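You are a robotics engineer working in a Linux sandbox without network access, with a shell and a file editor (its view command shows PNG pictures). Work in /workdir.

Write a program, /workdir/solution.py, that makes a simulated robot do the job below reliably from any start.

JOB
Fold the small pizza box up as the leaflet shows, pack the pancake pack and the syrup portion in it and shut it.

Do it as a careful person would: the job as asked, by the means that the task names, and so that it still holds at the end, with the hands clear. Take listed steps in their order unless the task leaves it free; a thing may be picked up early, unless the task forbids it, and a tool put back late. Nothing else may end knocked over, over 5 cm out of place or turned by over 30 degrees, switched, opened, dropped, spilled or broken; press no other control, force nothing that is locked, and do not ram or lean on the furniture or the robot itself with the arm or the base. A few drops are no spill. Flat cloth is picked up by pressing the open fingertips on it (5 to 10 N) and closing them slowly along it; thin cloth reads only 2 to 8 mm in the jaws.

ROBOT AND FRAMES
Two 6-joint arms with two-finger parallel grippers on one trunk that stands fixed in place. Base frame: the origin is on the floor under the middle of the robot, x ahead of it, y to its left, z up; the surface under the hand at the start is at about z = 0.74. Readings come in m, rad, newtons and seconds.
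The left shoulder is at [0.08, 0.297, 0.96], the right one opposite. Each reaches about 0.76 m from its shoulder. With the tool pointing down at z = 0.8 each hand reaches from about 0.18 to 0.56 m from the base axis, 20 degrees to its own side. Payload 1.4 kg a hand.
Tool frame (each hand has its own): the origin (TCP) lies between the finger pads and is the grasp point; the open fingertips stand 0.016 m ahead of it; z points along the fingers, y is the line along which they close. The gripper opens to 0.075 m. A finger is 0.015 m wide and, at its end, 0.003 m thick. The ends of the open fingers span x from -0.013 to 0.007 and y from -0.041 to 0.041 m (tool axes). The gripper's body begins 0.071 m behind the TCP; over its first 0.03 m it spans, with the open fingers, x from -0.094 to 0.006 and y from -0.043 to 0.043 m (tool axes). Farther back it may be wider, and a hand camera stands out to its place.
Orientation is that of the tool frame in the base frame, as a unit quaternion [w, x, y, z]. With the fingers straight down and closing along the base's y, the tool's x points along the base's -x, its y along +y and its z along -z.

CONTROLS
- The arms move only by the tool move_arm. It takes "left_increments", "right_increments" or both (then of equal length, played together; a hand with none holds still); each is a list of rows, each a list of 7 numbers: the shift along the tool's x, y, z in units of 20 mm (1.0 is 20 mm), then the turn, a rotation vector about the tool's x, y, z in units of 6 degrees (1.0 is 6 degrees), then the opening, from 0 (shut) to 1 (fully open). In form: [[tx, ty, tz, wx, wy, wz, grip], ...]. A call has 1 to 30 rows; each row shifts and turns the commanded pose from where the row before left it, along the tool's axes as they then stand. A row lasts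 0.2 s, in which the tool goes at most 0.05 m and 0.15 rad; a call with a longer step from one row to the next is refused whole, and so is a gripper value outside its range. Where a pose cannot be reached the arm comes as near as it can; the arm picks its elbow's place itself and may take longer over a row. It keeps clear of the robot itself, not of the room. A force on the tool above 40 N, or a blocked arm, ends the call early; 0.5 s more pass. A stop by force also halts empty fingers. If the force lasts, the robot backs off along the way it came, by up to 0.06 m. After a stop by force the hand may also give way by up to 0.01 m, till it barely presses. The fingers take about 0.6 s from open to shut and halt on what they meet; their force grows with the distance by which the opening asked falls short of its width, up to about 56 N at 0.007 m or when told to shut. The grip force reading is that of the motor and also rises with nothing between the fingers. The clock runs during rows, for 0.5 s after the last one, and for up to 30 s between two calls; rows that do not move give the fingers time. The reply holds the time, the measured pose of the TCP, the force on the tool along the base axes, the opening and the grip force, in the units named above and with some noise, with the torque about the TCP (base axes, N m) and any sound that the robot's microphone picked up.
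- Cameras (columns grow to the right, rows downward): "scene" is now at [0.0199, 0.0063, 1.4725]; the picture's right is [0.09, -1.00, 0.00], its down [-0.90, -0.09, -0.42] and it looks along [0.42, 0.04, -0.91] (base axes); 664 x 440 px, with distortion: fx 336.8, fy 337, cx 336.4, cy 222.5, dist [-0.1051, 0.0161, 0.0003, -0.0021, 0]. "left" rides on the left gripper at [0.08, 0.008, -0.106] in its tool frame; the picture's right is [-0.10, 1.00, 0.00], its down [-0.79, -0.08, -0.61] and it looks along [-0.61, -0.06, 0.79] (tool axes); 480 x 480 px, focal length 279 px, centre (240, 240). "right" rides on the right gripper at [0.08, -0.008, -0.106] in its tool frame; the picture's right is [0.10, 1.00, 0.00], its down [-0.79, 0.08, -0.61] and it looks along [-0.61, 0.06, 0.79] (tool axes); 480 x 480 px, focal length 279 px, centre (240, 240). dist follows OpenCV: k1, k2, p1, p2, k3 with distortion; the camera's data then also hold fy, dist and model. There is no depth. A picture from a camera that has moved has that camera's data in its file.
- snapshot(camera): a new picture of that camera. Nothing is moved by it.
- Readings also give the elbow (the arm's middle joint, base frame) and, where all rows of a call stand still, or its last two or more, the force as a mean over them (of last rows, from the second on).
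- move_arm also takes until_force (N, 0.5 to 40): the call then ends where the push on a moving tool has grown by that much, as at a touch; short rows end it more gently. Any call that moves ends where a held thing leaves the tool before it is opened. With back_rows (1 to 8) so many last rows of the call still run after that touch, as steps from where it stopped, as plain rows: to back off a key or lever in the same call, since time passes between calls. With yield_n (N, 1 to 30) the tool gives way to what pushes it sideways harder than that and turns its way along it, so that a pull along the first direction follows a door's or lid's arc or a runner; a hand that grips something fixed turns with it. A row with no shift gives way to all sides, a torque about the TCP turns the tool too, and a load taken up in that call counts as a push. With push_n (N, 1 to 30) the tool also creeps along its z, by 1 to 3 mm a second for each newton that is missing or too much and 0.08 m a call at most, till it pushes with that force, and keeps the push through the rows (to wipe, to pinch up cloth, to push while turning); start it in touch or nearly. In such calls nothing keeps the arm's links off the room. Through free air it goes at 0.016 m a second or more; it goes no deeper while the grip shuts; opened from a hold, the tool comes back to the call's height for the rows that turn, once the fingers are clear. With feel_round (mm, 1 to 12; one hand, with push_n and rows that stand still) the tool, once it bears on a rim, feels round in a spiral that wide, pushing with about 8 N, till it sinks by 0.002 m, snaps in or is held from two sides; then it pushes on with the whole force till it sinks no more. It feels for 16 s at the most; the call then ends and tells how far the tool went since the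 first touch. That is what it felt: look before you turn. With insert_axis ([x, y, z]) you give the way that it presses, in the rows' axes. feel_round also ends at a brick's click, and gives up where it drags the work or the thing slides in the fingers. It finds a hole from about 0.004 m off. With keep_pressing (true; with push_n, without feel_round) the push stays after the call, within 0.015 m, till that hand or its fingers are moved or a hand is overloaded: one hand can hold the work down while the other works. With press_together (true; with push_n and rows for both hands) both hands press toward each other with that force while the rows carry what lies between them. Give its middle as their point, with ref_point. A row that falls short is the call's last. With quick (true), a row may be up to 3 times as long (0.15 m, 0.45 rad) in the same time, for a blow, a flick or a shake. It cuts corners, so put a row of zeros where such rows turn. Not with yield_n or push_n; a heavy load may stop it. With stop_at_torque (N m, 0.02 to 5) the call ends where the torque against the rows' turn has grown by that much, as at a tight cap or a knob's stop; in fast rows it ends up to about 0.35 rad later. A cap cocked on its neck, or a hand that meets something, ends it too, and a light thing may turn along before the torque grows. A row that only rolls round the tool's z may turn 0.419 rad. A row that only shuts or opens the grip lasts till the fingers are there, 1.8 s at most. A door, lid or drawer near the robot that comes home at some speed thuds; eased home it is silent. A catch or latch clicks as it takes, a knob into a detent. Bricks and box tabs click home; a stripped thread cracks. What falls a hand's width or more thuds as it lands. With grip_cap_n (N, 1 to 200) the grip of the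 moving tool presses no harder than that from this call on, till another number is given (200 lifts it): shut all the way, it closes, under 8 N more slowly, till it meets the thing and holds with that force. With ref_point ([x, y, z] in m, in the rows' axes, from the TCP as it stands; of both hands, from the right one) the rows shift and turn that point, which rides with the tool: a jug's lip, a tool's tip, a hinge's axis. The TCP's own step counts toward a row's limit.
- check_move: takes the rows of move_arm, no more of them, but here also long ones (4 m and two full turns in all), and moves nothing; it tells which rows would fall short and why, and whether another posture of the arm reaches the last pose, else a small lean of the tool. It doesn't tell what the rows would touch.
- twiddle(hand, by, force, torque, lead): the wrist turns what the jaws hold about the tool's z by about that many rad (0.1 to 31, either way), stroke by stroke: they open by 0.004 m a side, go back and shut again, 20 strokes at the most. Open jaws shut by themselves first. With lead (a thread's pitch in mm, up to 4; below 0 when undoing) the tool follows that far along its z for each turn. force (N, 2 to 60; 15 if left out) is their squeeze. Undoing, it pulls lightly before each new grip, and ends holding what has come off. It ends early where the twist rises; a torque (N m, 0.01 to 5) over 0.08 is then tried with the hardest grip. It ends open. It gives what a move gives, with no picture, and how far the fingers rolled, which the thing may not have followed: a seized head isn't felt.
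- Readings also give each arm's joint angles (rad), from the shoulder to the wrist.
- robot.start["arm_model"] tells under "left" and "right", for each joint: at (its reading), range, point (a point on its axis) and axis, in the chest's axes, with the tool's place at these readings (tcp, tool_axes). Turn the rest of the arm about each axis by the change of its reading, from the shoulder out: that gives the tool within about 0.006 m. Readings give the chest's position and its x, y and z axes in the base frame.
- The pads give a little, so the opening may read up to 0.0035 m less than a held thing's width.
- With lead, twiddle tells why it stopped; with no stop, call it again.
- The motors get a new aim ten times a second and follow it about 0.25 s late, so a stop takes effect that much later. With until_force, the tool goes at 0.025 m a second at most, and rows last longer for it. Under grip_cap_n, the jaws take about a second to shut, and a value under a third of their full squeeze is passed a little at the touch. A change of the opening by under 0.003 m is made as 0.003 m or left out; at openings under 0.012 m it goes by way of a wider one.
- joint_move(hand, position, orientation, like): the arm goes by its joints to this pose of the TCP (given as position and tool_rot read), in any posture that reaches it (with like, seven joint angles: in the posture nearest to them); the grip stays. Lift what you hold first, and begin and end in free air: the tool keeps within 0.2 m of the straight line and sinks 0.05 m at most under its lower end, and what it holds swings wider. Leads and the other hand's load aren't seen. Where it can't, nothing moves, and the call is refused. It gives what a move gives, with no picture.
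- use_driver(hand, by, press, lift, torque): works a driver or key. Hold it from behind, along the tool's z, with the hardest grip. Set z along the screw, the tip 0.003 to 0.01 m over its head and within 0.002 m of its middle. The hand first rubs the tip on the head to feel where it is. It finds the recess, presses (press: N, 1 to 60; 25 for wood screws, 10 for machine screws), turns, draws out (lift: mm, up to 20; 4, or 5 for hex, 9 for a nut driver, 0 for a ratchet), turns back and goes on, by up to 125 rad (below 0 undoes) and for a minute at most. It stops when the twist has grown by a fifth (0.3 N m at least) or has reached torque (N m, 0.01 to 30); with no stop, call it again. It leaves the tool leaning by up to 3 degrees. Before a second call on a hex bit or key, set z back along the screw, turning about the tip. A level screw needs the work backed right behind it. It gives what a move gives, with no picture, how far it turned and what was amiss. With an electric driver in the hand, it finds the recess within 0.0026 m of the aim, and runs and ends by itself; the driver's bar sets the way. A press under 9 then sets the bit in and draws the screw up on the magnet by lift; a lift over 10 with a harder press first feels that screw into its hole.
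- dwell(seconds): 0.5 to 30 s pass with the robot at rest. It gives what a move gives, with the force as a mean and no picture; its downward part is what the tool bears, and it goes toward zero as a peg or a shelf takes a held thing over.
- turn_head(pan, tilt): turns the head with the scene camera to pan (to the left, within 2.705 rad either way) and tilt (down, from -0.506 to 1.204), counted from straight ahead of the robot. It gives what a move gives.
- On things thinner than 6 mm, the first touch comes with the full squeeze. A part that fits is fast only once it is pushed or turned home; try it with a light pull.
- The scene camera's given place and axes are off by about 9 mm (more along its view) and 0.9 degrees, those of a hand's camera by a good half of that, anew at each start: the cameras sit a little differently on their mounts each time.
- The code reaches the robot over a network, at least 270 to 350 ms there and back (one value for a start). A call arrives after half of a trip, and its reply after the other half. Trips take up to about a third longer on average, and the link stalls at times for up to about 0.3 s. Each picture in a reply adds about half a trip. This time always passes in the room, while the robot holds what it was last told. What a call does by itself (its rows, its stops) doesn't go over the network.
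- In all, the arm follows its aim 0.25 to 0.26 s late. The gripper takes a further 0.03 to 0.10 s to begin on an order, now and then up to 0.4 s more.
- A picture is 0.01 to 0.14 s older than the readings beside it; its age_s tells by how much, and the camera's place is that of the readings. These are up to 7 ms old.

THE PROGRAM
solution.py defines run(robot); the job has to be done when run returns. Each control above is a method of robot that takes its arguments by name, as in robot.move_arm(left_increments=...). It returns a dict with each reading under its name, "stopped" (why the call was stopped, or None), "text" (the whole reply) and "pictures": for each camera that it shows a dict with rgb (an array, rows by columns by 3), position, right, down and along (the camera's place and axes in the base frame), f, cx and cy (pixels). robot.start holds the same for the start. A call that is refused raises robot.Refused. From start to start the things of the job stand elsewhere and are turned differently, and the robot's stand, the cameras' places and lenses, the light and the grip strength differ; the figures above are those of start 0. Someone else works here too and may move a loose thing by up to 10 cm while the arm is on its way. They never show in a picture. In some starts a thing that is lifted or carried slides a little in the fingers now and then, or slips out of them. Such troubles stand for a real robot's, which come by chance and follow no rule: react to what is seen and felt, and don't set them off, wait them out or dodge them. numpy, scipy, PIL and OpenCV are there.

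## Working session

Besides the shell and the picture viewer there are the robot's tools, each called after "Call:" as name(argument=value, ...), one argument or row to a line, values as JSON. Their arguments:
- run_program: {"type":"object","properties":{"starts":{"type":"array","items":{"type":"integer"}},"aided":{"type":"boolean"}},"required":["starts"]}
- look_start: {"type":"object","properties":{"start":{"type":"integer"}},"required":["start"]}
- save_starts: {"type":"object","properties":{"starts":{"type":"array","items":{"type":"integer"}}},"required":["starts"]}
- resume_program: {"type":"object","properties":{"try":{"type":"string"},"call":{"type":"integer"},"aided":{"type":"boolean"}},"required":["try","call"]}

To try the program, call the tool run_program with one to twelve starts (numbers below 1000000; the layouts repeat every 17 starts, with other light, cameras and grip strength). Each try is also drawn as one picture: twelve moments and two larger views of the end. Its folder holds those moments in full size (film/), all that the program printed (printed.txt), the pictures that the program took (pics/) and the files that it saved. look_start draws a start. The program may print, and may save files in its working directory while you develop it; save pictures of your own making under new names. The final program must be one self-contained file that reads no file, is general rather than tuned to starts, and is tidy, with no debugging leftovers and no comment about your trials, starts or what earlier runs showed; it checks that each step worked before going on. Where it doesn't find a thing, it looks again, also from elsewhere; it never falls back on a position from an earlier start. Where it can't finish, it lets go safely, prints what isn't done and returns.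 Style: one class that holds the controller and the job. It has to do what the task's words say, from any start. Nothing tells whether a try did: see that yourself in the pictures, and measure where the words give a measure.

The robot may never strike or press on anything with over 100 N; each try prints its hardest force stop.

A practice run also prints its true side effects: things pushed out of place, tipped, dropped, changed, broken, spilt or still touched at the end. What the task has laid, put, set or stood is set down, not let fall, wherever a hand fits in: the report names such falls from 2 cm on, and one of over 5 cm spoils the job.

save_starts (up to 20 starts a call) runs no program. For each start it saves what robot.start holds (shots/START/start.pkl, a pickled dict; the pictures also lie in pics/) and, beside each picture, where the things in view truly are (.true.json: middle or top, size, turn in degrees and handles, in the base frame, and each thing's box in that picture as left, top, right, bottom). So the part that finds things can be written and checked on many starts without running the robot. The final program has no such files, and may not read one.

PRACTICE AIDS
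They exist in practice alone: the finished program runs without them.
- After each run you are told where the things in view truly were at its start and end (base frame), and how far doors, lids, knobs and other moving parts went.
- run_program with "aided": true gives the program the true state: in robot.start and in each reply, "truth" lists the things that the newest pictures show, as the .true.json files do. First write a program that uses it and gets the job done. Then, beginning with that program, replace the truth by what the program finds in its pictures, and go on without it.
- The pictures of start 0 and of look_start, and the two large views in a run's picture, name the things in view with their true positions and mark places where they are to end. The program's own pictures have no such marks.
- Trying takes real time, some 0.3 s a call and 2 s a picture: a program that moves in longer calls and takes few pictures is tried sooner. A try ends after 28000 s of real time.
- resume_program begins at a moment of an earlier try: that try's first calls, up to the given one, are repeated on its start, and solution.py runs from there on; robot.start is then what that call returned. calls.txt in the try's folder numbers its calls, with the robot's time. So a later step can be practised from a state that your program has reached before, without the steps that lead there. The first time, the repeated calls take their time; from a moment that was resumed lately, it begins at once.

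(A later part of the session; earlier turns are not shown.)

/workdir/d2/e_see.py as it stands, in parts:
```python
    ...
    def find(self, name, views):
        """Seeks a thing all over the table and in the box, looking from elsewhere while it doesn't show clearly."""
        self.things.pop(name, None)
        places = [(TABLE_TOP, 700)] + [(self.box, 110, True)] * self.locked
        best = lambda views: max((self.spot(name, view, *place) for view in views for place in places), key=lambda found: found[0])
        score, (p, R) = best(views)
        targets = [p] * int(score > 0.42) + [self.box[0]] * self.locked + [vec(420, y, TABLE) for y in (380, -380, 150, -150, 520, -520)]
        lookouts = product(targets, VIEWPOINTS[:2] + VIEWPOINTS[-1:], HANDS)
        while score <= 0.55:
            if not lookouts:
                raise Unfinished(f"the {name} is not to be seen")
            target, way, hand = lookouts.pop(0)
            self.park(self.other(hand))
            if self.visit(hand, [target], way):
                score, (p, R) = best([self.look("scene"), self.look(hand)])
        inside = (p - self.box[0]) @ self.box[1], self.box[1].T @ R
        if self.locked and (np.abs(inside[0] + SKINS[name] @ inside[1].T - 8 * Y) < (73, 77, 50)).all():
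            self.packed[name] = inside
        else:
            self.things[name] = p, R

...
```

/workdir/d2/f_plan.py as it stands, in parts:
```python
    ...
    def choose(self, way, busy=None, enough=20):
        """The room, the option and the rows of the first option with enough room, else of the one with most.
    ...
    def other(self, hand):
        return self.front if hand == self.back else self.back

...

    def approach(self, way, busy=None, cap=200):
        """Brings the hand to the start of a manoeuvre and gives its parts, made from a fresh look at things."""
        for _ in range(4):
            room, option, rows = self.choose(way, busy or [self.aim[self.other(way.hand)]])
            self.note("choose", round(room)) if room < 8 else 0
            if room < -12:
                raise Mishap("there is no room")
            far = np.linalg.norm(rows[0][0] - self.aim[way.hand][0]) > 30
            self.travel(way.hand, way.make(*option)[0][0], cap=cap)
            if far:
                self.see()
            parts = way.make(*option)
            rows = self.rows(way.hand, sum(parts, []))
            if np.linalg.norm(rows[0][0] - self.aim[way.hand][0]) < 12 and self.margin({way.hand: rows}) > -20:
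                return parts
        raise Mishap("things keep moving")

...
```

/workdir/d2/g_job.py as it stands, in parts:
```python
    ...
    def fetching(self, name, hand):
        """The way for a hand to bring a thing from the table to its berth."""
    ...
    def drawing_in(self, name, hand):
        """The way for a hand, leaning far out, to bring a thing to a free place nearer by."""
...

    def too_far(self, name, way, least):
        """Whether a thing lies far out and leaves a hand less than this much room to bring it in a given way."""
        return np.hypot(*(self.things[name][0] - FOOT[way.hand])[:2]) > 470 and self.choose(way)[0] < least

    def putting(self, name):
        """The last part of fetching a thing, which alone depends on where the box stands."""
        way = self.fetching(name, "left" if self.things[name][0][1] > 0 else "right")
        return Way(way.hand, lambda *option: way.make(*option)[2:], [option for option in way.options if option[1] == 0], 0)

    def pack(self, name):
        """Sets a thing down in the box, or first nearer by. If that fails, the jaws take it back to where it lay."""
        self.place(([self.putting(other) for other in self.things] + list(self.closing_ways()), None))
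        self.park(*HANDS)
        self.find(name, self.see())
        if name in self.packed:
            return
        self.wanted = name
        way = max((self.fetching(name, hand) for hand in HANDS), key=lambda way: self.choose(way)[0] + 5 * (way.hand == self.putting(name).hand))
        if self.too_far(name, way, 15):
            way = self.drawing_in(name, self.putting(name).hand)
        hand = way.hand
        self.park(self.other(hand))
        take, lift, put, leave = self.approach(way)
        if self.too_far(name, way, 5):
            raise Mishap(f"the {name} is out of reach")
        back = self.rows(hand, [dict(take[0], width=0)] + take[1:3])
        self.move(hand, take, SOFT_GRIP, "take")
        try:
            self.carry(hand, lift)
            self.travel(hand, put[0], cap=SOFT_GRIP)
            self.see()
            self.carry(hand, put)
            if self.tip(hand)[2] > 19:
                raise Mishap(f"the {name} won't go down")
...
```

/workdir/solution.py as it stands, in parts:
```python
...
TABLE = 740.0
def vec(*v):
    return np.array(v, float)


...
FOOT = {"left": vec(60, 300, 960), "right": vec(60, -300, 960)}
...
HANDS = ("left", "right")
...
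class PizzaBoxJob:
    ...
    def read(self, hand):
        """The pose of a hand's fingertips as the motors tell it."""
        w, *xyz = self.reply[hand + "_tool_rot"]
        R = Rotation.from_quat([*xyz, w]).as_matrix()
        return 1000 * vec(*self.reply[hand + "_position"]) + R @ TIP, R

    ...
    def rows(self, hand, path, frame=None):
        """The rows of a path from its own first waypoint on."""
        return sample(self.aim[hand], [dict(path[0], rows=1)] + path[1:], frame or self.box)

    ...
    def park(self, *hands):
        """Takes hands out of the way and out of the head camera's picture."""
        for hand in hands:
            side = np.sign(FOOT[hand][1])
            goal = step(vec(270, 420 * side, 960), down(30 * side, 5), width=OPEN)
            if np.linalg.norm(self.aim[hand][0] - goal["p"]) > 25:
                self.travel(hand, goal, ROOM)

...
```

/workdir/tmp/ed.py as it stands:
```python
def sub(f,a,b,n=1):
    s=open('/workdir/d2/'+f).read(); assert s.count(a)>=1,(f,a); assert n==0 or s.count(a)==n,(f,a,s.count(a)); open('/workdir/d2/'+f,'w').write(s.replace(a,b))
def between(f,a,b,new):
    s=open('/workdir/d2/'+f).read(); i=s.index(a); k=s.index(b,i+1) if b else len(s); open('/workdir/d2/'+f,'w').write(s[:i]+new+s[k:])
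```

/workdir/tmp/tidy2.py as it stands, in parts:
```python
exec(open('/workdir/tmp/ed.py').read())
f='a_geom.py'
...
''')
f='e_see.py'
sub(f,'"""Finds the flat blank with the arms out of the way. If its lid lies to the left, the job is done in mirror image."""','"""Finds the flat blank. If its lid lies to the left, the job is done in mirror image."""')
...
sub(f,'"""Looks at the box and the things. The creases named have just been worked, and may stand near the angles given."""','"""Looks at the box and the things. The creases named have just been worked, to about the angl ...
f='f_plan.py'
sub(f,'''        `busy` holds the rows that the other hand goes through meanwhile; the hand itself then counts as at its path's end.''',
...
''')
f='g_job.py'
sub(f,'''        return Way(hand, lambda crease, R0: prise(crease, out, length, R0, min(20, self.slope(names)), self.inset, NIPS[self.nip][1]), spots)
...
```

```bash
cd /workdir && python3 - <<'E'
exec(open('/workdir/tmp/ed.py').read())
between('g_job.py','    def too_far(','    def putting(','''    def bringing(self, name):
        """The room and the way to fetch a thing, or to draw it in if it lies too far out for that."""
        rated, near = lambda way: (self.choose(way)[0], way), self.putting(name).hand
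        best = max((rated(self.fetching(name, hand)) for hand in HANDS), key=lambda pair: pair[0] + 5 * (pair[1].hand == near))
        if best[0] < 15 and np.hypot(*(self.things[name][0] - FOOT[near])[:2]) > 470:
            return max(best, rated(self.drawing_in(name, near)), key=lambda pair: pair[0])
        return best

''')
between('g_job.py','        way = max((self.fetching(name, hand) for hand in HANDS), key=lambda way','        back = self.rows(hand, [dict(take','''        room, way = self.bringing(name)
        hand = way.hand
        self.park(self.other(hand))
        take, lift, put, leave = self.approach(way, least=np.clip(room - 10, -12, 5))
''')
sub('f_plan.py','def approach(self, way, busy=None, cap=200):','def approach(self, way, busy=None, cap=200, least=-12):')
sub('f_plan.py','if room < -12:','if room < least:')
E
grep -n "approach(" d2/*.py | cut -c1-150; sed -n 313,395p d2/g_job.py; cat tmp/eq.py; python3 d2/zfinal.py && wc -l solution.py && diff final_v1.py solution.py
```

```text
d2/f_plan.py:34:    def approach(self, way, busy=None, cap=200, least=-12):
d2/f_plan.py:147:                grip, release = self.approach(drag)
d2/g_job.py:14:            self.move(hold.hand, self.approach(hold, self.room_for(work)[1])[0], tag="hold")
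d2/g_job.py:39:            plant, roll, leave = self.approach(way._replace(options=way.options[2 * k:] + way.options[:2 * k]))
d2/g_job.py:81:        take, fold, leave = self.approach(way)
d2/g_job.py:113:                take, fold, leave = self.approach(way)
d2/g_job.py:143:        take, rise, leave = self.approach(way)
d2/g_job.py:173:        self.approach(self.seating())
d2/g_job.py:177:            touch, press = self.approach(self.seating(y + shift))
d2/g_job.py:202:        *roll, pinch = self.approach(way)
d2/g_job.py:229:            path, = self.approach(self.tray_hold())
d2/g_job.py:258:        take, rise, _ = self.approach(way)
d2/g_job.py:261:        self.move(ears.hand, self.approach(ears, self.rows(way.hand, rise))[0], tag="tuck")
d2/g_job.py:284:        push, ease = self.approach(way)
d2/g_job.py:307:        take, fold, leave = self.approach(way)
d2/g_job.py:382:        take, lift, put, leave = self.approach(way, least=np.clip(room - 10, -12, 5))
d2/g_job.py:429:        rise = self.approach(far)[0]
d2/g_job.py:436:        reach, *others = self.approach(near)
d2/g_job.py:456:        reach, *mine = self.approach(stop)
d2/g_job.py:459:        reach, *others = self.approach(way)
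d2/g_job.py:478:        self.move(self.front, self.approach(way)[0], tag="reopen")
d2/g_job.py:507:            self.move(self.front, self.approach(way)[0], tag="press")
    def berth(self, name):
        """A place in the box for a thing, clear of what is in there already."""
        room = lambda p: min([32] + [self.off_thing(other, self.box[0] + self.box[1] @ p) for other in self.packed])
        return max([BERTHS[name][0]] + [vec(x, y, 0) for x in (40, -40) for y in (-32, 42)], key=room)

    def lying(self, name):
        """The place and the heading, in the box's frame, of a thing on the table."""
        origin, axes = self.things[name]
        along = axes[:, 0] @ self.box[1]
        return (origin - self.box[0]) @ self.box[1], np.degrees(np.arctan2(along[1], along[0]))

    def fetching(self, name, hand):
        """The way for a hand to bring a thing from the table to its berth."""
        size, goal = SIZES[name], self.berth(name)

        def make(pitch, swing, facing):
            p, heading = self.lying(name)
            return fetch(p + 6 * Z, heading + swing, goal + 9 * Z, facing, size[1], pitch)

        def backs_clear(pitch, _, facing):
            """The fingers' sloping backs have to pass the top of the wall behind them."""
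            return pitch + np.degrees(np.arctan2(44, 78 + goal @ turn(Z, facing)[:, 0])) < 45

        options = product((0, 10, -10, 20, -20), SWINGS[name], BERTHS[name][1])
        return Way(hand, make, [option for option in options if backs_clear(*option)])

    def drawing_in(self, name, hand):
        """The way for a hand, leaning far out, to bring a thing to a free place nearer by."""
        foot, card = vec(*FOOT[hand][:2], TABLE), card_points(self.angle, self.box)
        outward = unit(self.things[name][0] - foot)

        def room(p):
            others = [self.off_thing(other, p) for other in self.things if other != name]
            return min(120, np.linalg.norm(card - p, axis=1).min(), self.off_leaflet(p), *others)

        places = [foot + reach * turn(Z, swing) @ outward for swing, reach in product((0, 12, -12, 25, -25), (410, 360))]
        goal = max(places, key=room)

        def make(roll, pitch, swing):
            (p, heading), height = self.lying(name), (6 + abs(roll) / 2) * Z
            there = (goal - self.box[0]) @ self.box[1]
            return fetch(p + height, heading + swing, there + height, heading + swing, SIZES[name][1], pitch, roll)

        return Way(hand, make, product((0, 7, -7, 13, -13), (10, 20, 30, 40, -10, -25), SWINGS[name]))

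    def bringing(self, name):
        """The room and the way to fetch a thing, or to draw it in if it lies too far out for that."""
        rated, near = lambda way: (self.choose(way)[0], way), self.putting(name).hand
        best = max((rated(self.fetching(name, hand)) for hand in HANDS), key=lambda pair: pair[0] + 5 * (pair[1].hand == near))
        if best[0] < 15 and np.hypot(*(self.things[name][0] - FOOT[near])[:2]) > 470:
            return max(best, rated(self.drawing_in(name, near)), key=lambda pair: pair[0])
        return best

    def putting(self, name):
        """The last part of fetching a thing, which alone depends on where the box stands."""
        way = self.fetching(name, "left" if self.things[name][0][1] > 0 else "right")
        return Way(way.hand, lambda *option: way.make(*option)[2:], [option for option in way.options if option[1] == 0], 0)

    def pack(self, name):
        """Sets a thing down in the box, or first nearer by. If that fails, the jaws take it back to where it lay."""
        self.place(([self.putting(other) for other in self.things] + list(self.closing_ways()), None))
        self.park(*HANDS)
        self.find(name, self.see())
        if name in self.packed:
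            return
        self.wanted = name
        room, way = self.bringing(name)
        hand = way.hand
        self.park(self.other(hand))
        take, lift, put, leave = self.approach(way, least=np.clip(room - 10, -12, 5))
        back = self.rows(hand, [dict(take[0], width=0)] + take[1:3])
        self.move(hand, take, SOFT_GRIP, "take")
        try:
            self.carry(hand, lift)
            self.travel(hand, put[0], cap=SOFT_GRIP)
            self.see()
            self.carry(hand, put)
            if self.tip(hand)[2] > 19:
                raise Mishap(f"the {name} won't go down")
        except Mishap:
            if self.laden(hand):
                self.play({hand: self.route(hand, self.aim[hand], back[0]) + back}, SOFT_GRIP)
            raise
import sys,pickle,importlib.util,re,hashlib,numpy as np,traceback
from scipy.spatial.transform import Rotation as Ro
path,run,outp=sys.argv[1:4]
spec=importlib.util.spec_from_file_location('m',path); m=importlib.util.module_from_spec(spec); spec.loader.exec_module(m)
logs=pickle.load(open('/workdir/runs/%s/log.pkl'%run,'rb'))
marks=[int(l.split()[-1]) for l in open('/workdir/runs/%s/out.txt'%run) if '# ==' in l]
start=pickle.load(open('/workdir/shots/15/start.pkl','rb'))
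class Fake:
    class Refused(Exception): pass
    def __init__(s,n,r):
        s.start=start; s.calls=[]; s.r=dict(r); s.r['stopped']=None; s.r.pop('heard',0)
        s.pics={c:[l['pic'] for l in logs if l.get('cam')==c and l['n']>n] or [l['pic'] for l in logs if l.get('cam')==c][-1:] for c in('scene','left','right')}
    def snapshot(s,camera):
        s.calls.append(camera); p=s.pics[camera]; return dict(pictures={camera:p.pop(0) if len(p)>1 else p[0]})
    def turn_head(s,**a): s.calls.append(a); return dict(s.r)
    def joint_move(s,**a): s.calls.append(a); return dict(s.r)
    def move_arm(s,**a):
        s.calls.append(a)
        for h in('left','right'):
            for row in a.get(h+'_increments',[]):
                w,*x=s.r[h+'_tool_rot']; R=Ro.from_quat([*x,w]); s.r[h+'_position']=(s.r[h+'_position']+R.apply(np.array(row[:3])*.02)).tolist()
                *x,w=(R*Ro.from_rotvec(np.radians(np.array(row[3:6])*6))).as_quat(); s.r[h+'_tool_rot']=[w,*x]
                s.r[h+'_grip_width']=max(row[6]*.075,{5:s.grip,13:.062}.get(a['grip_cap_n'],.002))
        return dict(s.r)
res=[]
for k,n in enumerate(marks):
    ls=[l for l in logs if l['n']<=n]; l=ls[-1] if ls else logs[0]
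    f=Fake(n,l['r']); j=m.PizzaBoxJob(f); f.grip=.05
    vars(j).update({a:b for a,b in pickle.loads(pickle.dumps(l['memo'])).items() if a in vars(j)}); j.reply=dict(f.r)
    what,done,act,*args=j.steps()[k]; end='ok'
    try: act(*args)
    except (m.Mishap,m.Unfinished) as e:
        end=repr(e)
    except Exception: end=traceback.format_exc()
    if k in(3,9):
        try: j.let_go(); j.take_stock()
        except m.Unfinished: pass
    res.append((what,end,f.calls,j.angle,j.box)); print(what,len(f.calls),end,flush=True)
pickle.dump(res,open(outp,'wb'))
2265 lines
2265 solution.py
315a316,319
> def card_points(angle, box):
>     return np.concatenate([t + CARD[name] @ Q.T for name, (t, Q) in placements(angle, box).items()])
> 
> 
642a647,648
> # The angles to their length at which they can be taken.
> SWINGS = {"pancake pack": (0, 180), "syrup portion": range(0, 360, 45)}
902c908
< def fetch(p, heading, goal, facing, pitch, grip):
---
> def fetch(p, heading, goal, facing, grip, *lean):
904c910
<     take = [step(p + 70 * Z, down(heading, pitch), width=OPEN), step(p + 25 * Z, speed=20),
---
>     take = [step(p + 70 * Z, down(heading, *lean), width=OPEN), step(p + 25 * Z, speed=20),
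906c912
<     put = [step(goal + 85 * Z, down(facing, pitch), width=0, rows=1),
---
>     put = [step(goal + 85 * Z, down(facing, *lean), width=0, rows=1),
1057c1063
<             room[hand, "reach"] = 3 * spare
---
>             room[hand, "reach"] = (1.5 if self.wanted else 3) * spare  # a laden arm sags when it is stretched
1164c1170
<         card = np.concatenate([t + CARD[name] @ Q.T for name, (t, Q) in placements(self.angle, self.box).items()])
---
>         card = card_points(self.angle, self.box)
1374c1380
<         """Seeks a thing all over the table and in the box, looking from elsewhere while it doesn't show."""
---
>         """Seeks a thing all over the table and in the box, looking from elsewhere while it doesn't show clearly."""
1377,1392c1383,1400
<         lookouts = product([self.box[0]] * self.locked + [vec(420, y, TABLE) for y in (380, -380, 150, -150)],
<                            VIEWPOINTS[:2], HANDS)
<         for target, way, hand in [(None, None, None)] + lookouts:
<             if hand:
<                 self.park(self.other(hand))
<                 views = [self.look("scene"), self.look(hand)] if self.visit(hand, [target], way) else []
<             score, (p, R) = max([(0, ROOM)] + [self.spot(name, view, *place) for view in views for place in places],
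<                                 key=lambda found: found[0])
<             if score > 0.55:
<                 inside = (p - self.box[0]) @ self.box[1], self.box[1].T @ R
<                 if self.locked and (np.abs(inside[0] + SKINS[name] @ inside[1].T - 8 * Y) < (73, 77, 50)).all():
<                     self.packed[name] = inside
<                 else:
<                     self.things[name] = p, R
<                 return
<         raise Unfinished(f"the {name} is not to be seen")
---
>         best = lambda views: max((self.spot(name, view, *place) for view in views for place in places),
>                                  key=lambda found: found[0])
>         score, (p, R) = best(views)
>         targets = [p] * int(score > 0.42) + [self.box[0]] * self.locked + [vec(420, y, TABLE)
>                                                                            for y in (380, -380, 150, -150, 520, -520)]
>         lookouts = product(targets, VIEWPOINTS[:2] + VIEWPOINTS[-1:], HANDS)
>         while score <= 0.55:
>             if not lookouts:
>                 raise Unfinished(f"the {name} is not to be seen")
>             target, way, hand = lookouts.pop(0)
>             self.park(self.other(hand))
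>             if self.visit(hand, [target], way):
>                 score, (p, R) = best([self.look("scene"), self.look(hand)])
>         inside = (p - self.box[0]) @ self.box[1], self.box[1].T @ R
>         if self.locked and (np.abs(inside[0] + SKINS[name] @ inside[1].T - 8 * Y) < (73, 77, 50)).all():
>             self.packed[name] = inside
>         else:
>             self.things[name] = p, R
1502c1510
<     def approach(self, way, busy=None, cap=200):
---
>     def approach(self, way, busy=None, cap=200, least=-12):
1506c1514
<             if room < -12:
---
>             if room < least:
1534c1542
<         card = np.concatenate([t + CARD[name] @ Q.T for name, (t, Q) in placements(self.angle, ROOM).items()])
---
>         card = card_points(self.angle, ROOM)
1957a1966,1971
>     def lying(self, name):
>         """The place and the heading, in the box's frame, of a thing on the table."""
>         origin, axes = self.things[name]
>         along = axes[:, 0] @ self.box[1]
>         return (origin - self.box[0]) @ self.box[1], np.degrees(np.arctan2(along[1], along[0]))
> 
1963,1966c1977,1978
<             origin, axes = self.things[name]
<             along = axes[:, 0] @ self.box[1]
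<             return fetch((origin - self.box[0]) @ self.box[1] + 6 * Z,
<                          np.degrees(np.arctan2(along[1], along[0])) + swing, goal + 9 * Z, facing, pitch, size[1])
---
>             p, heading = self.lying(name)
>             return fetch(p + 6 * Z, heading + swing, goal + 9 * Z, facing, size[1], pitch)
1972c1984
<         options = product((0, 10, -10, 20, -20), range(0, 360, 180 if size[0] > size[1] else 45), BERTHS[name][1])
---
>         options = product((0, 10, -10, 20, -20), SWINGS[name], BERTHS[name][1])
1974a1987,2015
>     def drawing_in(self, name, hand):
>         """The way for a hand, leaning far out, to bring a thing to a free place nearer by."""
>         foot, card = vec(*FOOT[hand][:2], TABLE), card_points(self.angle, self.box)
>         outward = unit(self.things[name][0] - foot)
> 
>         def room(p):
>             others = [self.off_thing(other, p) for other in self.things if other != name]
>             return min(120, np.linalg.norm(card - p, axis=1).min(), self.off_leaflet(p), *others)
> 
>         places = [foot + reach * turn(Z, swing) @ outward
>                   for swing, reach in product((0, 12, -12, 25, -25), (410, 360))]
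>         goal = max(places, key=room)
> 
>         def make(roll, pitch, swing):
>             (p, heading), height = self.lying(name), (6 + abs(roll) / 2) * Z
>             there = (goal - self.box[0]) @ self.box[1]
>             return fetch(p + height, heading + swing, there + height, heading + swing, SIZES[name][1], pitch, roll)
> 
>         return Way(hand, make, product((0, 7, -7, 13, -13), (10, 20, 30, 40, -10, -25), SWINGS[name]))
> 
>     def bringing(self, name):
>         """The room and the way to fetch a thing, or to draw it in if it lies too far out for that."""
>         rated, near = lambda way: (self.choose(way)[0], way), self.putting(name).hand
>         best = max((rated(self.fetching(name, hand)) for hand in HANDS),
>                    key=lambda pair: pair[0] + 5 * (pair[1].hand == near))
>         if best[0] < 15 and np.hypot(*(self.things[name][0] - FOOT[near])[:2]) > 470:
>             return max(best, rated(self.drawing_in(name, near)), key=lambda pair: pair[0])
>         return best
> 
1982c2023
<         """Sets a thing down in the box. If that fails while it is in the jaws, it goes back to where it lay."""
---
>         """Sets a thing down in the box, or first nearer by. If that fails, the jaws take it back to where it lay."""
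1989,1990c2030
<         way = max((self.fetching(name, hand) for hand in HANDS),
<                   key=lambda way: self.choose(way)[0] + 5 * (way.hand == self.putting(name).hand))
---
>         room, way = self.bringing(name)
1993c2033
<         take, lift, put, leave = self.approach(way)
---
>         take, lift, put, leave = self.approach(way, least=np.clip(room - 10, -12, 5))
2162c2202
<         for _ in range(5):
---
>         for _ in range(7):
```

```bash
cd /workdir && python3 - <<'E'
exec(open('/workdir/tmp/ed.py').read())
sub('e_see.py','''        targets = [p] * int(score > 0.42) + [self.box[0]] * self.locked + [vec(420, y, TABLE) for y in (380, -380, 150, -150, 520, -520)]
''','''        targets = [p] * int(score > 0.42) + [self.box[0]] * self.locked
        targets += [vec(420, y, TABLE) for y in (380, -380, 150, -150, 520, -520)]
''')
E
python3 d2/zfinal.py && cp solution.py final_v2.py && (timeout 500 python3 tmp/eq.py solution.py 139_start60 tmp/eqa.pkl > tmp/eqa.txt 2>&1 & timeout 500 python3 tmp/eq.py solution.py 139_start62 tmp/eqb.pkl > tmp/eqb.txt 2>&1; wait); cut -c1-150 tmp/eqa.txt tmp/eqb.txt
```

```text
2265 lines
finding the things 40 ok
folding the first side up 21 ok
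folding the second side up 31 ok
folding the front ears in 49 ok
folding the back ears in 49 ok
locking the front wall 28 Mishap('there is no room')
keeping the back ears in 8 Mishap('the box is not as expected')
raising the back wall 47 ok
folding the first wing 16 ok
folding the second wing 20 ok
folding the flap 13 ok
packing the pancake pack 19 ok
packing the syrup portion 15 ok
shutting the lid 24 Mishap('the lid has caught')
finding the things 43 ok
folding the first side up 31 ok
folding the second side up 39 ok
folding the front ears in 45 ok
folding the back ears in 46 ok
locking the front wall 72 ok
keeping the back ears in 8 Mishap('the box is not as expected')
raising the back wall 47 ok
folding the first wing 15 ok
folding the second wing 23 ok
folding the flap 15 ok
packing the pancake pack 19 ok
packing the syrup portion 14 ok
shutting the lid 22 Mishap('the lid has caught')
```

Call:
run_program(
  starts=[120,121,122,123,124,126,127,128,129,130,133,135],
)

```text
start 120: the program ran to its end; ended at 1301 s after 495 calls; force stops 0; side effects: none; picture: runs/145_start120/film.png
truly, at the start (base frame, m): small pizza box middle [0.297, -0.009, 0.741], turned -164.0 degrees; pancake pack middle [0.425, 0.231, 0.751], turned 146.0 degrees; small pizza box inside top [0.297, -0.011, 0.743], turned -164.0 degrees; syrup portion middle [0.314, -0.401, 0.749], turned -133.0 degrees; small pizza box front wall middle [0.265, 0.099, 0.741], turned to -0.0 degrees (shut 90.0, open 0.0); small pizza box wall top middle [0.257, 0.126, 0.741], turned to -0.0 degrees (shut 90.0, open 0.0); small pizza box left front ear middle [0.368, 0.129, 0.741], turned to -0.0 degrees (shut 90.0, open 0.0); small pizza box lid middle [0.358,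 -0.22, 0.741], turned to 0.0 degrees (shut 90.0, open 0.0); small pizza box inner wall middle [0.249, 0.154, 0.741], turned to 0.0 degrees (shut 90.0, open 0.0); small pizza box right lid wing middle [0.266, -0.25, 0.741], turned to 0.0 degrees (shut 90.0, open 0.0); small pizza box left side middle [0.4, 0.021, 0.741], turned to -0.0 degrees (shut 90.0, open 0.0); small pizza box back wall middle [0.328, -0.117, 0.741], turned to -0.0 degrees (shut 90.0, open 0.0); small pizza box lid flap middle [0.386, -0.318, 0.741], turned to 0.0 degrees (shut 90.0, open 0.0); small pizza box right back ear middle [0.225, -0.146, 0.741], turned to 0.0 degrees (shut 90.0, open 0.0); small pizza box left lid wing middle [0.452, -0.196, 0.741], turned to 0.0 degrees (shut 90.0, open 0.0); small pizza box right side middle [0.194, -0.039, 0.741], turned to 0.0 degrees (shut 90.0, open 0.0)
truly, at the end (base frame, m): small pizza box inside top [0.399, 0.112, 0.743], turned 148.0 degrees; small pizza box right side middle [0.33, 0.157, 0.767], turned to 89.2 degrees (shut 90.0, open 0.0); small pizza box right lid wing middle [0.333, 0.153, 0.773], turned to 87.8 degrees (shut 90.0, open 0.0); small pizza box wall top middle [0.444, 0.184, 0.793], turned to 88.3 degrees (shut 90.0, open 0.0); small pizza box front wall middle [0.446, 0.187, 0.767], turned to 89.5 degrees (shut 90.0, open 0.0); small pizza box lid flap middle [0.44, 0.179, 0.771], turned to 88.2 degrees (shut 90.0, open 0.0); small pizza box inner wall middle [0.442, 0.182, 0.768], turned to 92.2 degrees (shut 90.0, open 0.0); small pizza box lid middle [0.397, 0.109, 0.792], turned to 90.6 degrees (shut 90.0, open 0.0); small pizza box back wall middle [0.354, 0.04, 0.767], turned to 89.4 degrees (shut 90.0, open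 0.0)
truly, parts that move: small pizza box front wall turns from 90 (shut) to 0 (open) degrees: -0 at the start, -0.2 to 90.5 on the way, 89.5 at the end; small pizza box wall top turns from 90 (shut) to 0 (open) degrees: -0 at the start, -0.3 to 91.2 on the way, 88.3 at the end; small pizza box left front ear turns from 90 (shut) to 0 (open) degrees: -0 at the start, -3.8 to 113 on the way, 89.6 at the end; small pizza box lid turns from 90 (shut) to 0 (open) degrees: 0 at the start, -1.7 to 90.6 on the way, 90.6 at the end; small pizza box inner wall turns from 90 (shut) to 0 (open) degrees: 0 at the start, -0.1 to 109.8 on the way, 92.2 at the end; small pizza box right lid wing turns from 90 (shut) to 0 (open) degrees: 0 at the start, 0 to 120.9 on the way, 87.8 at the end; small pizza box left side turns from 90 (shut) to 0 (open) degrees: -0 at the start, -0 to 138 on the way, 89.2 at the end; small pizza box back wall turns from 90 (shut) to 0 (open) degrees: -0 at the start, -1.4 to 90.5 on the way, 89.4 at the end
While folding the front ears in: the way is blocked.
While shutting the lid: the box is not as expected.
The box is folded, packed and shut.

start 121: the program ran to its end; ended at 1270 s after 488 calls; force stops 0; side effects: none; picture: runs/145_start121/film.png
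truly, at the start (base frame, m): small pizza box middle [0.497, 0.111, 0.741], turned -168.0 degrees; pancake pack middle [0.481, 0.466, 0.751], turned -114.0 degrees; small pizza box inside top [0.497, 0.109, 0.743], turned -168.0 degrees; syrup portion middle [0.405, -0.284, 0.749], turned -136.0 degrees; small pizza box right front ear middle [0.369, 0.199, 0.741], turned to -0.0 degrees (shut 90.0, open 0.0); small pizza box right back ear middle [0.415, -0.02, 0.741], turned to 0.0 degrees (shut 90.0, open 0.0); small pizza box right lid wing middle [0.447, -0.127, 0.741], turned to 0.0 degrees (shut 90.0, open 0.0); small pizza box inner wall middle [0.462, 0.277, 0.741], turned to -0.0 degrees (shut 90.0, open 0.0); small pizza box wall top middle [0.468, 0.249, 0.741], turned to -0.0 degrees (shut 90.0, open 0.0); small pizza box front wall middle [0.474, 0.221, 0.741], turned to -0.0 degrees (shut 90.0, open 0.0); small pizza box right side middle [0.392, 0.089, 0.741], turned to -0.0 degrees (shut 90.0, open 0.0); small pizza box back wall middle [0.519, 0.001, 0.741], turned to -0.0 degrees (shut 90.0, open 0.0); small pizza box lid middle [0.541, -0.104, 0.741], turned to 0.0 degrees (shut 90.0, open 0.0); small pizza box left front ear middle [0.579, 0.243, 0.741], turned to -0.0 degrees (shut 90.0, open 0.0); small pizza box lid flap middle [0.562, -0.204, 0.741], turned to 0.0 degrees (shut 90.0, open 0.0); small pizza box left side middle [0.602, 0.132, 0.741], turned to -0.0 degrees (shut 90.0, open 0.0)
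truly, at the end (base frame, m): small pizza box middle [0.419, 0.136, 0.741], turned 161.0 degrees; small pizza box right front ear middle [0.396, 0.232, 0.767], turned to 89.6 degrees (shut 90.0, open 0.0); small pizza box wall top middle [0.446, 0.215, 0.793], turned to 83.2 degrees (shut 90.0, open 0.0); small pizza box right side middle [0.342, 0.163, 0.767], turned to 89.2 degrees (shut 90.0, open 0.0); small pizza box right lid wing middle [0.345, 0.159, 0.773], turned to 87.8 degrees (shut 90.0, open 0.0); small pizza box front wall middle [0.447, 0.218, 0.767], turned to 89.6 degrees (shut 90.0, open 0.0); small pizza box lid flap middle [0.444, 0.209, 0.772], turned to 87.6 degrees (shut 90.0, open 0.0); small pizza box inner wall middle [0.445, 0.212, 0.768], turned to 97.3 degrees (shut 90.0, open 0.0); small pizza box lid middle [0.417, 0.131, 0.793], turned to 91.0 degrees (shut 90.0, open 0.0); small pizza box left side middle [0.496, 0.11, 0.767], turned to 89.2 degrees (shut 90.0, open 0.0); small pizza box back wall middle [0.391, 0.054, 0.767], turned to 88.9 degrees (shut 90.0, open 0.0)
truly, parts that move: small pizza box right front ear turns from 90 (shut) to 0 (open) degrees: -0 at the start, -3.6 to 94.6 on the way, 89.6 at the end; small pizza box right back ear turns from 90 (shut) to 0 (open) degrees: 0 at the start, -3.7 to 142.1 on the way, 89.2 at the end; small pizza box right lid wing turns from 90 (shut) to 0 (open) degrees: 0 at the start, -0.5 to 119.6 on the way, 87.8 at the end; small pizza box inner wall turns from 90 (shut) to 0 (open) degrees: -0 at the start, -0.2 to 109.2 on the way, 97.3 at the end; small pizza box wall top turns from 90 (shut) to 0 (open) degrees: -0 at the start, -0.2 to 87.1 on the way, 83.2 at the end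; small pizza box front wall turns from 90 (shut) to 0 (open) degrees: -0 at the start, -1.2 to 90.5 on the way, 89.6 at the end; small pizza box right side turns from 90 (shut) to 0 (open) degrees: -0 at the start, -0 to 138.2 on the way, 89.2 at the end; small pizza box back wall turns from 90 (shut) to 0 (open) degrees: -0 at the start, -1.3 to 90.5 on the way, 88.9 at the end
The box is folded, packed and shut.

start 122: the program ran to its end; ended at 1244 s after 492 calls; force stops 0; side effects: none; picture: runs/145_start122/film.png
truly, at the start (base frame, m): small pizza box middle [0.497, 0.044, 0.741], turned -149.0 degrees; pancake pack middle [0.475, 0.456, 0.751], turned 162.0 degrees; small pizza box inside top [0.498, 0.043, 0.743], turned -149.0 degrees; syrup portion middle [0.409, -0.278, 0.749], turned 78.0 degrees; small pizza box right side middle [0.405, -0.011, 0.741], turned to -0.0 degrees (shut 90.0, open 0.0); small pizza box right back ear middle [0.463, -0.107, 0.741], turned to 0.0 degrees (shut 90.0, open 0.0); small pizza box right front ear middle [0.347, 0.085, 0.741], turned to -0.0 degrees (shut 90.0, open 0.0); small pizza box inner wall middle [0.409, 0.19, 0.741], turned to -0.0 degrees (shut 90.0, open 0.0); small pizza box wall top middle [0.424, 0.165, 0.741], turned to -0.0 degrees (shut 90.0, open 0.0); small pizza box front wall middle [0.439, 0.14, 0.741], turned to -0.0 degrees (shut 90.0, open 0.0); small pizza box back wall middle [0.555, -0.052, 0.741], turned to -0.0 degrees (shut 90.0, open 0.0); small pizza box right lid wing middle [0.529, -0.196, 0.741], turned to 0.0 degrees (shut 90.0, open 0.0); small pizza box left front ear middle [0.53, 0.196, 0.741], turned to -0.0 degrees (shut 90.0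, open 0.0); small pizza box lid middle [0.61, -0.143, 0.741], turned to 0.0 degrees (shut 90.0, open 0.0); small pizza box left side middle [0.588, 0.1, 0.741], turned to -0.0 degrees (shut 90.0, open 0.0); small pizza box left back ear middle [0.646, 0.004, 0.741], turned to 0.0 degrees (shut 90.0, open 0.0)
truly, at the end (base frame, m): small pizza box middle [0.417, 0.141, 0.741], turned 162.0 degrees; small pizza box right front ear middle [0.393, 0.237, 0.767], turned to 89.6 degrees (shut 90.0, open 0.0); small pizza box wall top middle [0.443, 0.22, 0.793], turned to 83.3 degrees (shut 90.0, open 0.0); small pizza box front wall middle [0.444, 0.223, 0.767], turned to 89.5 degrees (shut 90.0, open 0.0); small pizza box right side middle [0.339, 0.167, 0.767], turned to 89.2 degrees (shut 90.0, open 0.0); small pizza box right lid wing middle [0.342, 0.163, 0.773], turned to 87.8 degrees (shut 90.0, open 0.0); small pizza box lid flap middle [0.441, 0.213, 0.772], turned to 86.6 degrees (shut 90.0, open 0.0); small pizza box inner wall middle [0.442, 0.217, 0.768], turned to 97.1 degrees (shut 90.0, open 0.0); small pizza box lid middle [0.415, 0.135, 0.793], turned to 91.9 degrees (shut 90.0, open 0.0); small pizza box left side middle [0.494, 0.115, 0.767], turned to 89.2 degrees (shut 90.0, open 0.0); small pizza box back wall middle [0.389, 0.058, 0.767], turned to 87.9 degrees (shut 90.0, open 0.0)
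truly, parts that move: small pizza box right side turns from 90 (shut) to 0 (open) degrees: -0 at the start, -0 to 137.3 on the way, 89.2 at the end; small pizza box right back ear turns from 90 (shut) to 0 (open) degrees: 0 at the start, -2.8 to 146.7 on the way, 89.3 at the end; small pizza box right front ear turns from 90 (shut) to 0 (open) degrees: -0 at the start, -2.8 to 95.7 on the way, 89.6 at the end; small pizza box inner wall turns from 90 (shut) to 0 (open) degrees: -0 at the start, -0.6 to 113.6 on the way, 97.1 at the end; small pizza box wall top turns from 90 (shut) to 0 (open) degrees: -0 at the start, -0.2 to 84.8 on the way, 83.3 at the end; small pizza box front wall turns from 90 (shut) to 0 (open) degrees: -0 at the start, -0.7 to 90.5 on the way, 89.5 at the end; small pizza box back wall turns from 90 (shut) to 0 (open) degrees: -0 at the start, -3.5 to 90.5 on the way, 87.9 at the end; small pizza box right lid wing turns from 90 (shut) to 0 (open) degrees: 0 at the start, 0 to 121.5 on the way, 87.8 at the end
The box is folded, packed and shut.

start 123: the program ran to its end; ended at 1112 s after 446 calls; force stops 0; side effects: none; picture: runs/145_start123/film.png
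truly, at the start (base frame, m): small pizza box middle [0.417, 0.071, 0.741], turned 166.0 degrees; pancake pack middle [0.368, 0.398, 0.751], turned -38.0 degrees; small pizza box inside top [0.416, 0.069, 0.743], turned 166.0 degrees; syrup portion middle [0.554, -0.381, 0.749], turned 137.0 degrees; small pizza box lid flap middle [0.338, -0.241, 0.741], turned to 0.0 degrees (shut 90.0, open 0.0); small pizza box left lid wing middle [0.456, -0.169, 0.741], turned to 0.0 degrees (shut 90.0, open 0.0); small pizza box right front ear middle [0.341, 0.206, 0.741], turned to -0.0 degrees (shut 90.0, open 0.0); small pizza box inner wall middle [0.458, 0.235, 0.741], turned to -0.0 degrees (shut 90.0, open 0.0); small pizza box lid middle [0.363, -0.142, 0.741], turned to 0.0 degrees (shut 90.0, open 0.0); small pizza box wall top middle [0.451, 0.208, 0.741], turned to -0.0 degrees (shut 90.0, open 0.0); small pizza box right lid wing middle [0.269, -0.121, 0.741], turned to 0.0 degrees (shut 90.0, open 0.0); small pizza box front wall middle [0.444, 0.18, 0.741], turned to -0.0 degrees (shut 90.0, open 0.0)
truly, at the end (base frame, m): small pizza box inside top [0.381, 0.08, 0.743], turned 157.0 degrees; small pizza box wall top middle [0.415, 0.158, 0.793], turned to 84.5 degrees (shut 90.0, open 0.0); small pizza box front wall middle [0.416, 0.162, 0.767], turned to 89.5 degrees (shut 90.0, open 0.0); small pizza box inner wall middle [0.413, 0.155, 0.768], turned to 94.9 degrees (shut 90.0, open 0.0); small pizza box lid flap middle [0.412, 0.151, 0.772], turned to 88.3 degrees (shut 90.0, open 0.0); small pizza box right side middle [0.307, 0.114, 0.767], turned to 89.2 degrees (shut 90.0, open 0.0); small pizza box right lid wing middle [0.309, 0.11,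 0.773], turned to 87.8 degrees (shut 90.0, open 0.0); small pizza box lid middle [0.379, 0.076, 0.793], turned to 91.3 degrees (shut 90.0, open 0.0)
truly, parts that move: small pizza box lid flap turns from 90 (shut) to 0 (open) degrees: 0 at the start, -26 to 121.4 on the way, 88.3 at the end; small pizza box left lid wing turns from 90 (shut) to 0 (open) degrees: 0 at the start, -0.3 to 114.5 on the way, 87.8 at the end; small pizza box right front ear turns from 90 (shut) to 0 (open) degrees: -0 at the start, -3.4 to 113.7 on the way, 89.6 at the end; small pizza box inner wall turns from 90 (shut) to 0 (open) degrees: -0 at the start, -0 to 112.9 on the way, 94.9 at the end; small pizza box lid turns from 90 (shut) to 0 (open) degrees: 0 at the start, -3.3 to 91.3 on the way, 91.3 at the end; small pizza box wall top turns from 90 (shut) to 0 (open) degrees: -0 at the start, -0.2 to 87.6 on the way, 84.5 at the end; small pizza box right lid wing turns from 90 (shut) to 0 (open) degrees: 0 at the start, 0 to 115.1 on the way, 87.8 at the end; small pizza box front wall turns from 90 (shut) to 0 (open) degrees: -0 at the start, -0.3 to 90.5 on the way, 89.5 at the end
The box is folded, packed and shut.

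start 124: the program ran to its end; ended at 1161 s after 458 calls; force stops 0; side effects: none; picture: runs/145_start124/film.png
truly, at the start (base frame, m): small pizza box middle [0.366, 0.021, 0.741], turned 175.0 degrees; pancake pack middle [0.358, 0.383, 0.751], turned 145.0 degrees; small pizza box inside top [0.366, 0.019, 0.743], turned 175.0 degrees; syrup portion middle [0.565, -0.322, 0.749], turned 81.0 degrees; small pizza box right front ear middle [0.27, 0.142, 0.741], turned to -0.0 degrees (shut 90.0, open 0.0); small pizza box front wall middle [0.376, 0.133, 0.741], turned to -0.0 degrees (shut 90.0, open 0.0); small pizza box wall top middle [0.379, 0.161, 0.741], turned to -0.0 degrees (shut 90.0, open 0.0); small pizza box inner wall middle [0.381, 0.19, 0.741], turned to -0.0 degrees (shut 90.0, open 0.0); small pizza box right side middle [0.26, 0.03, 0.741], turned to -0.0 degrees (shut 90.0, open 0.0); small pizza box left front ear middle [0.483, 0.124, 0.741], turned to -0.0 degrees (shut 90.0, open 0.0); small pizza box back wall middle [0.356, -0.091, 0.741], turned to -0.0 degrees (shut 90.0, open 0.0); small pizza box right back ear middle [0.25, -0.081, 0.741], turned to 0.0 degrees (shut 90.0, open 0.0); small pizza box lid middle [0.347, -0.198, 0.741], turned to 0.0 degrees (shut 90.0, open 0.0); small pizza box right lid wing middle [0.25, -0.192, 0.741], turned to 0.0 degrees (shut 90.0, open 0.0); small pizza box left side middle [0.473, 0.011, 0.741], turned to -0.0 degrees (shut 90.0, open 0.0); small pizza box left back ear middle [0.463, -0.1, 0.741], turned to 0.0 degrees (shut 90.0, open 0.0)
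truly, at the end (base frame, m): small pizza box wall top middle [0.415, 0.189, 0.793], turned to 83.6 degrees (shut 90.0, open 0.0); small pizza box front wall middle [0.416, 0.192, 0.767], turned to 89.5 degrees (shut 90.0, open 0.0); small pizza box inner wall middle [0.415, 0.186, 0.768], turned to 96.9 degrees (shut 90.0, open 0.0); small pizza box lid flap middle [0.414, 0.182, 0.772], turned to 86.2 degrees (shut 90.0, open 0.0); small pizza box right side middle [0.318, 0.125, 0.767], turned to 89.2 degrees (shut 90.0, open 0.0); small pizza box right lid wing middle [0.321, 0.12, 0.773], turned to 87.8 degrees (shut 90.0, open 0.0); small pizza box lid middle [0.397, 0.101, 0.793], turned to 92.2 degrees (shut 90.0, open 0.0); small pizza box left lid wing middle [0.473, 0.088, 0.773], turned to 87.8 degrees (shut 90.0, open 0.0); small pizza box left side middle [0.478, 0.091, 0.767], turned to 89.2 degrees (shut 90.0, open 0.0)
truly, parts that move: small pizza box right front ear turns from 90 (shut) to 0 (open) degrees: -0 at the start, -3.7 to 113.5 on the way, 89.6 at the end; small pizza box front wall turns from 90 (shut) to 0 (open) degrees: -0 at the start, -0.5 to 90.5 on the way, 89.5 at the end; small pizza box wall top turns from 90 (shut) to 0 (open) degrees: -0 at the start, -0.2 to 85.3 on the way, 83.6 at the end; small pizza box inner wall turns from 90 (shut) to 0 (open) degrees: -0 at the start, -0 to 107.5 on the way, 96.9 at the end; small pizza box right side turns from 90 (shut) to 0 (open) degrees: -0 at the start, -0 to 138.1 on the way, 89.2 at the end; small pizza box left front ear turns from 90 (shut) to 0 (open) degrees: -0 at the start, -3.3 to 113 on the way, 89.6 at the end; small pizza box back wall turns from 90 (shut) to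 0 (open) degrees: -0 at the start, -0.8 to 90.5 on the way, 87.7 at the end; small pizza box right back ear turns from 90 (shut) to 0 (open) degrees: 0 at the start, -3.8 to 142.7 on the way, 89.3 at the end
The box is folded, packed and shut.

start 126: the program ran to its end; ended at 1339 s after 525 calls; force stops 1, the hardest at 40 N; side effects: none; picture: runs/145_start126/film.png
truly, at the start (base frame, m): small pizza box middle [0.417, 0.09, 0.741], turned -170.0 degrees; pancake pack middle [0.457, 0.484, 0.751], turned -104.0 degrees; small pizza box inside top [0.417, 0.089, 0.743], turned -170.0 degrees; syrup portion middle [0.323, -0.257, 0.749], turned 85.0 degrees; small pizza box right back ear middle [0.331, -0.038, 0.741], turned to 0.0 degrees (shut 90.0, open 0.0); small pizza box right front ear middle [0.292, 0.183, 0.741], turned to -0.0 degrees (shut 90.0, open 0.0); small pizza box wall top middle [0.393, 0.229, 0.741], turned to -0.0 degrees (shut 90.0, open 0.0); small pizza box inner wall middle [0.388, 0.257, 0.741], turned to -0.0 degrees (shut 90.0, open 0.0); small pizza box front wall middle [0.398, 0.201, 0.741], turned to -0.0 degrees (shut 90.0, open 0.0); small pizza box right side middle [0.311, 0.072, 0.741], turned to -0.0 degrees (shut 90.0, open 0.0); small pizza box right lid wing middle [0.36, -0.146, 0.741], turned to 0.0 degrees (shut 90.0, open 0.0); small pizza box back wall middle [0.436, -0.02, 0.741], turned to -0.0 degrees (shut 90.0, open 0.0); small pizza box left front ear middle [0.503, 0.219, 0.741], turned to -0.0 degrees (shut 90.0, open 0.0); small pizza box lid middle [0.454, -0.126, 0.741], turned to 0.0 degrees (shut 90.0, open 0.0); small pizza box left side middle [0.522, 0.109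, 0.741], turned to -0.0 degrees (shut 90.0, open 0.0); small pizza box left back ear middle [0.541, -0.002, 0.741], turned to 0.0 degrees (shut 90.0, open 0.0)
truly, at the end (base frame, m): small pizza box middle [0.35, 0.164, 0.741], turned 177.0 degrees; small pizza box wall top middle [0.354, 0.248, 0.793], turned to 88.3 degrees (shut 90.0, open 0.0); small pizza box front wall middle [0.354, 0.251, 0.767], turned to 89.5 degrees (shut 90.0, open 0.0); small pizza box lid flap middle [0.354, 0.24, 0.771], turned to 86.6 degrees (shut 90.0, open 0.0); small pizza box inner wall middle [0.354, 0.244, 0.768], turned to 91.6 degrees (shut 90.0, open 0.0); small pizza box right lid wing middle [0.272, 0.164, 0.773], turned to 87.8 degrees (shut 90.0, open 0.0); small pizza box right side middle [0.268, 0.168, 0.767], turned to 89.3 degrees (shut 90.0, open 0.0); small pizza box lid middle [0.35, 0.157, 0.792], turned to 92.3 degrees (shut 90.0, open 0.0); small pizza box left side middle [0.432, 0.16, 0.767], turned to 89.3 degrees (shut 90.0, open 0.0); small pizza box back wall middle [0.346, 0.077, 0.767], turned to 87.7 degrees (shut 90.0, open 0.0)
truly, parts that move: small pizza box right back ear turns from 90 (shut) to 0 (open) degrees: 0 at the start, -2.6 to 141.4 on the way, 89.1 at the end; small pizza box right front ear turns from 90 (shut) to 0 (open) degrees: -0 at the start, -1.2 to 113.5 on the way, 89.6 at the end; small pizza box wall top turns from 90 (shut) to 0 (open) degrees: -0 at the start, -0.3 to 91.3 on the way, 88.3 at the end; small pizza box inner wall turns from 90 (shut) to 0 (open) degrees: -0 at the start, -0 to 109.7 on the way, 91.6 at the end; small pizza box front wall turns from 90 (shut) to 0 (open) degrees: -0 at the start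, -2.1 to 90.5 on the way, 89.5 at the end; small pizza box right side turns from 90 (shut) to 0 (open) degrees: -0 at the start, -0 to 137.1 on the way, 89.3 at the end; small pizza box right lid wing turns from 90 (shut) to 0 (open) degrees: 0 at the start, 0 to 124.5 on the way, 87.8 at the end; small pizza box back wall turns from 90 (shut) to 0 (open) degrees: -0 at the start, -1.2 to 90.5 on the way, 87.7 at the end
While locking the front wall: a hand was stopped.
The box is folded, packed and shut.

start 127: the program ran to its end; ended at 1195 s after 458 calls; force stops 0; side effects: none; picture: runs/145_start127/film.png
truly, at the start (base frame, m): small pizza box middle [0.444, 0.025, 0.741], turned 173.0 degrees; pancake pack middle [0.466, 0.273, 0.751], turned 180.0 degrees; small pizza box inside top [0.444, 0.024, 0.743], turned 173.0 degrees; syrup portion middle [0.527, -0.366, 0.749], turned -149.0 degrees; small pizza box lid flap middle [0.404, -0.294, 0.741], turned to 0.0 degrees (shut 90.0, open 0.0); small pizza box right lid wing middle [0.32, -0.183, 0.741], turned to 0.0 degrees (shut 90.0, open 0.0); small pizza box lid middle [0.417, -0.192, 0.741], turned to 0.0 degrees (shut 90.0, open 0.0); small pizza box right front ear middle [0.352, 0.15, 0.741], turned to -0.0 degrees (shut 90.0, open 0.0); small pizza box inner wall middle [0.466, 0.194, 0.741], turned to -0.0 degrees (shut 90.0, open 0.0); small pizza box wall top middle [0.462, 0.165, 0.741], turned to -0.0 degrees (shut 90.0, open 0.0); small pizza box left lid wing middle [0.512, -0.208, 0.741], turned to 0.0 degrees (shut 90.0, open 0.0)
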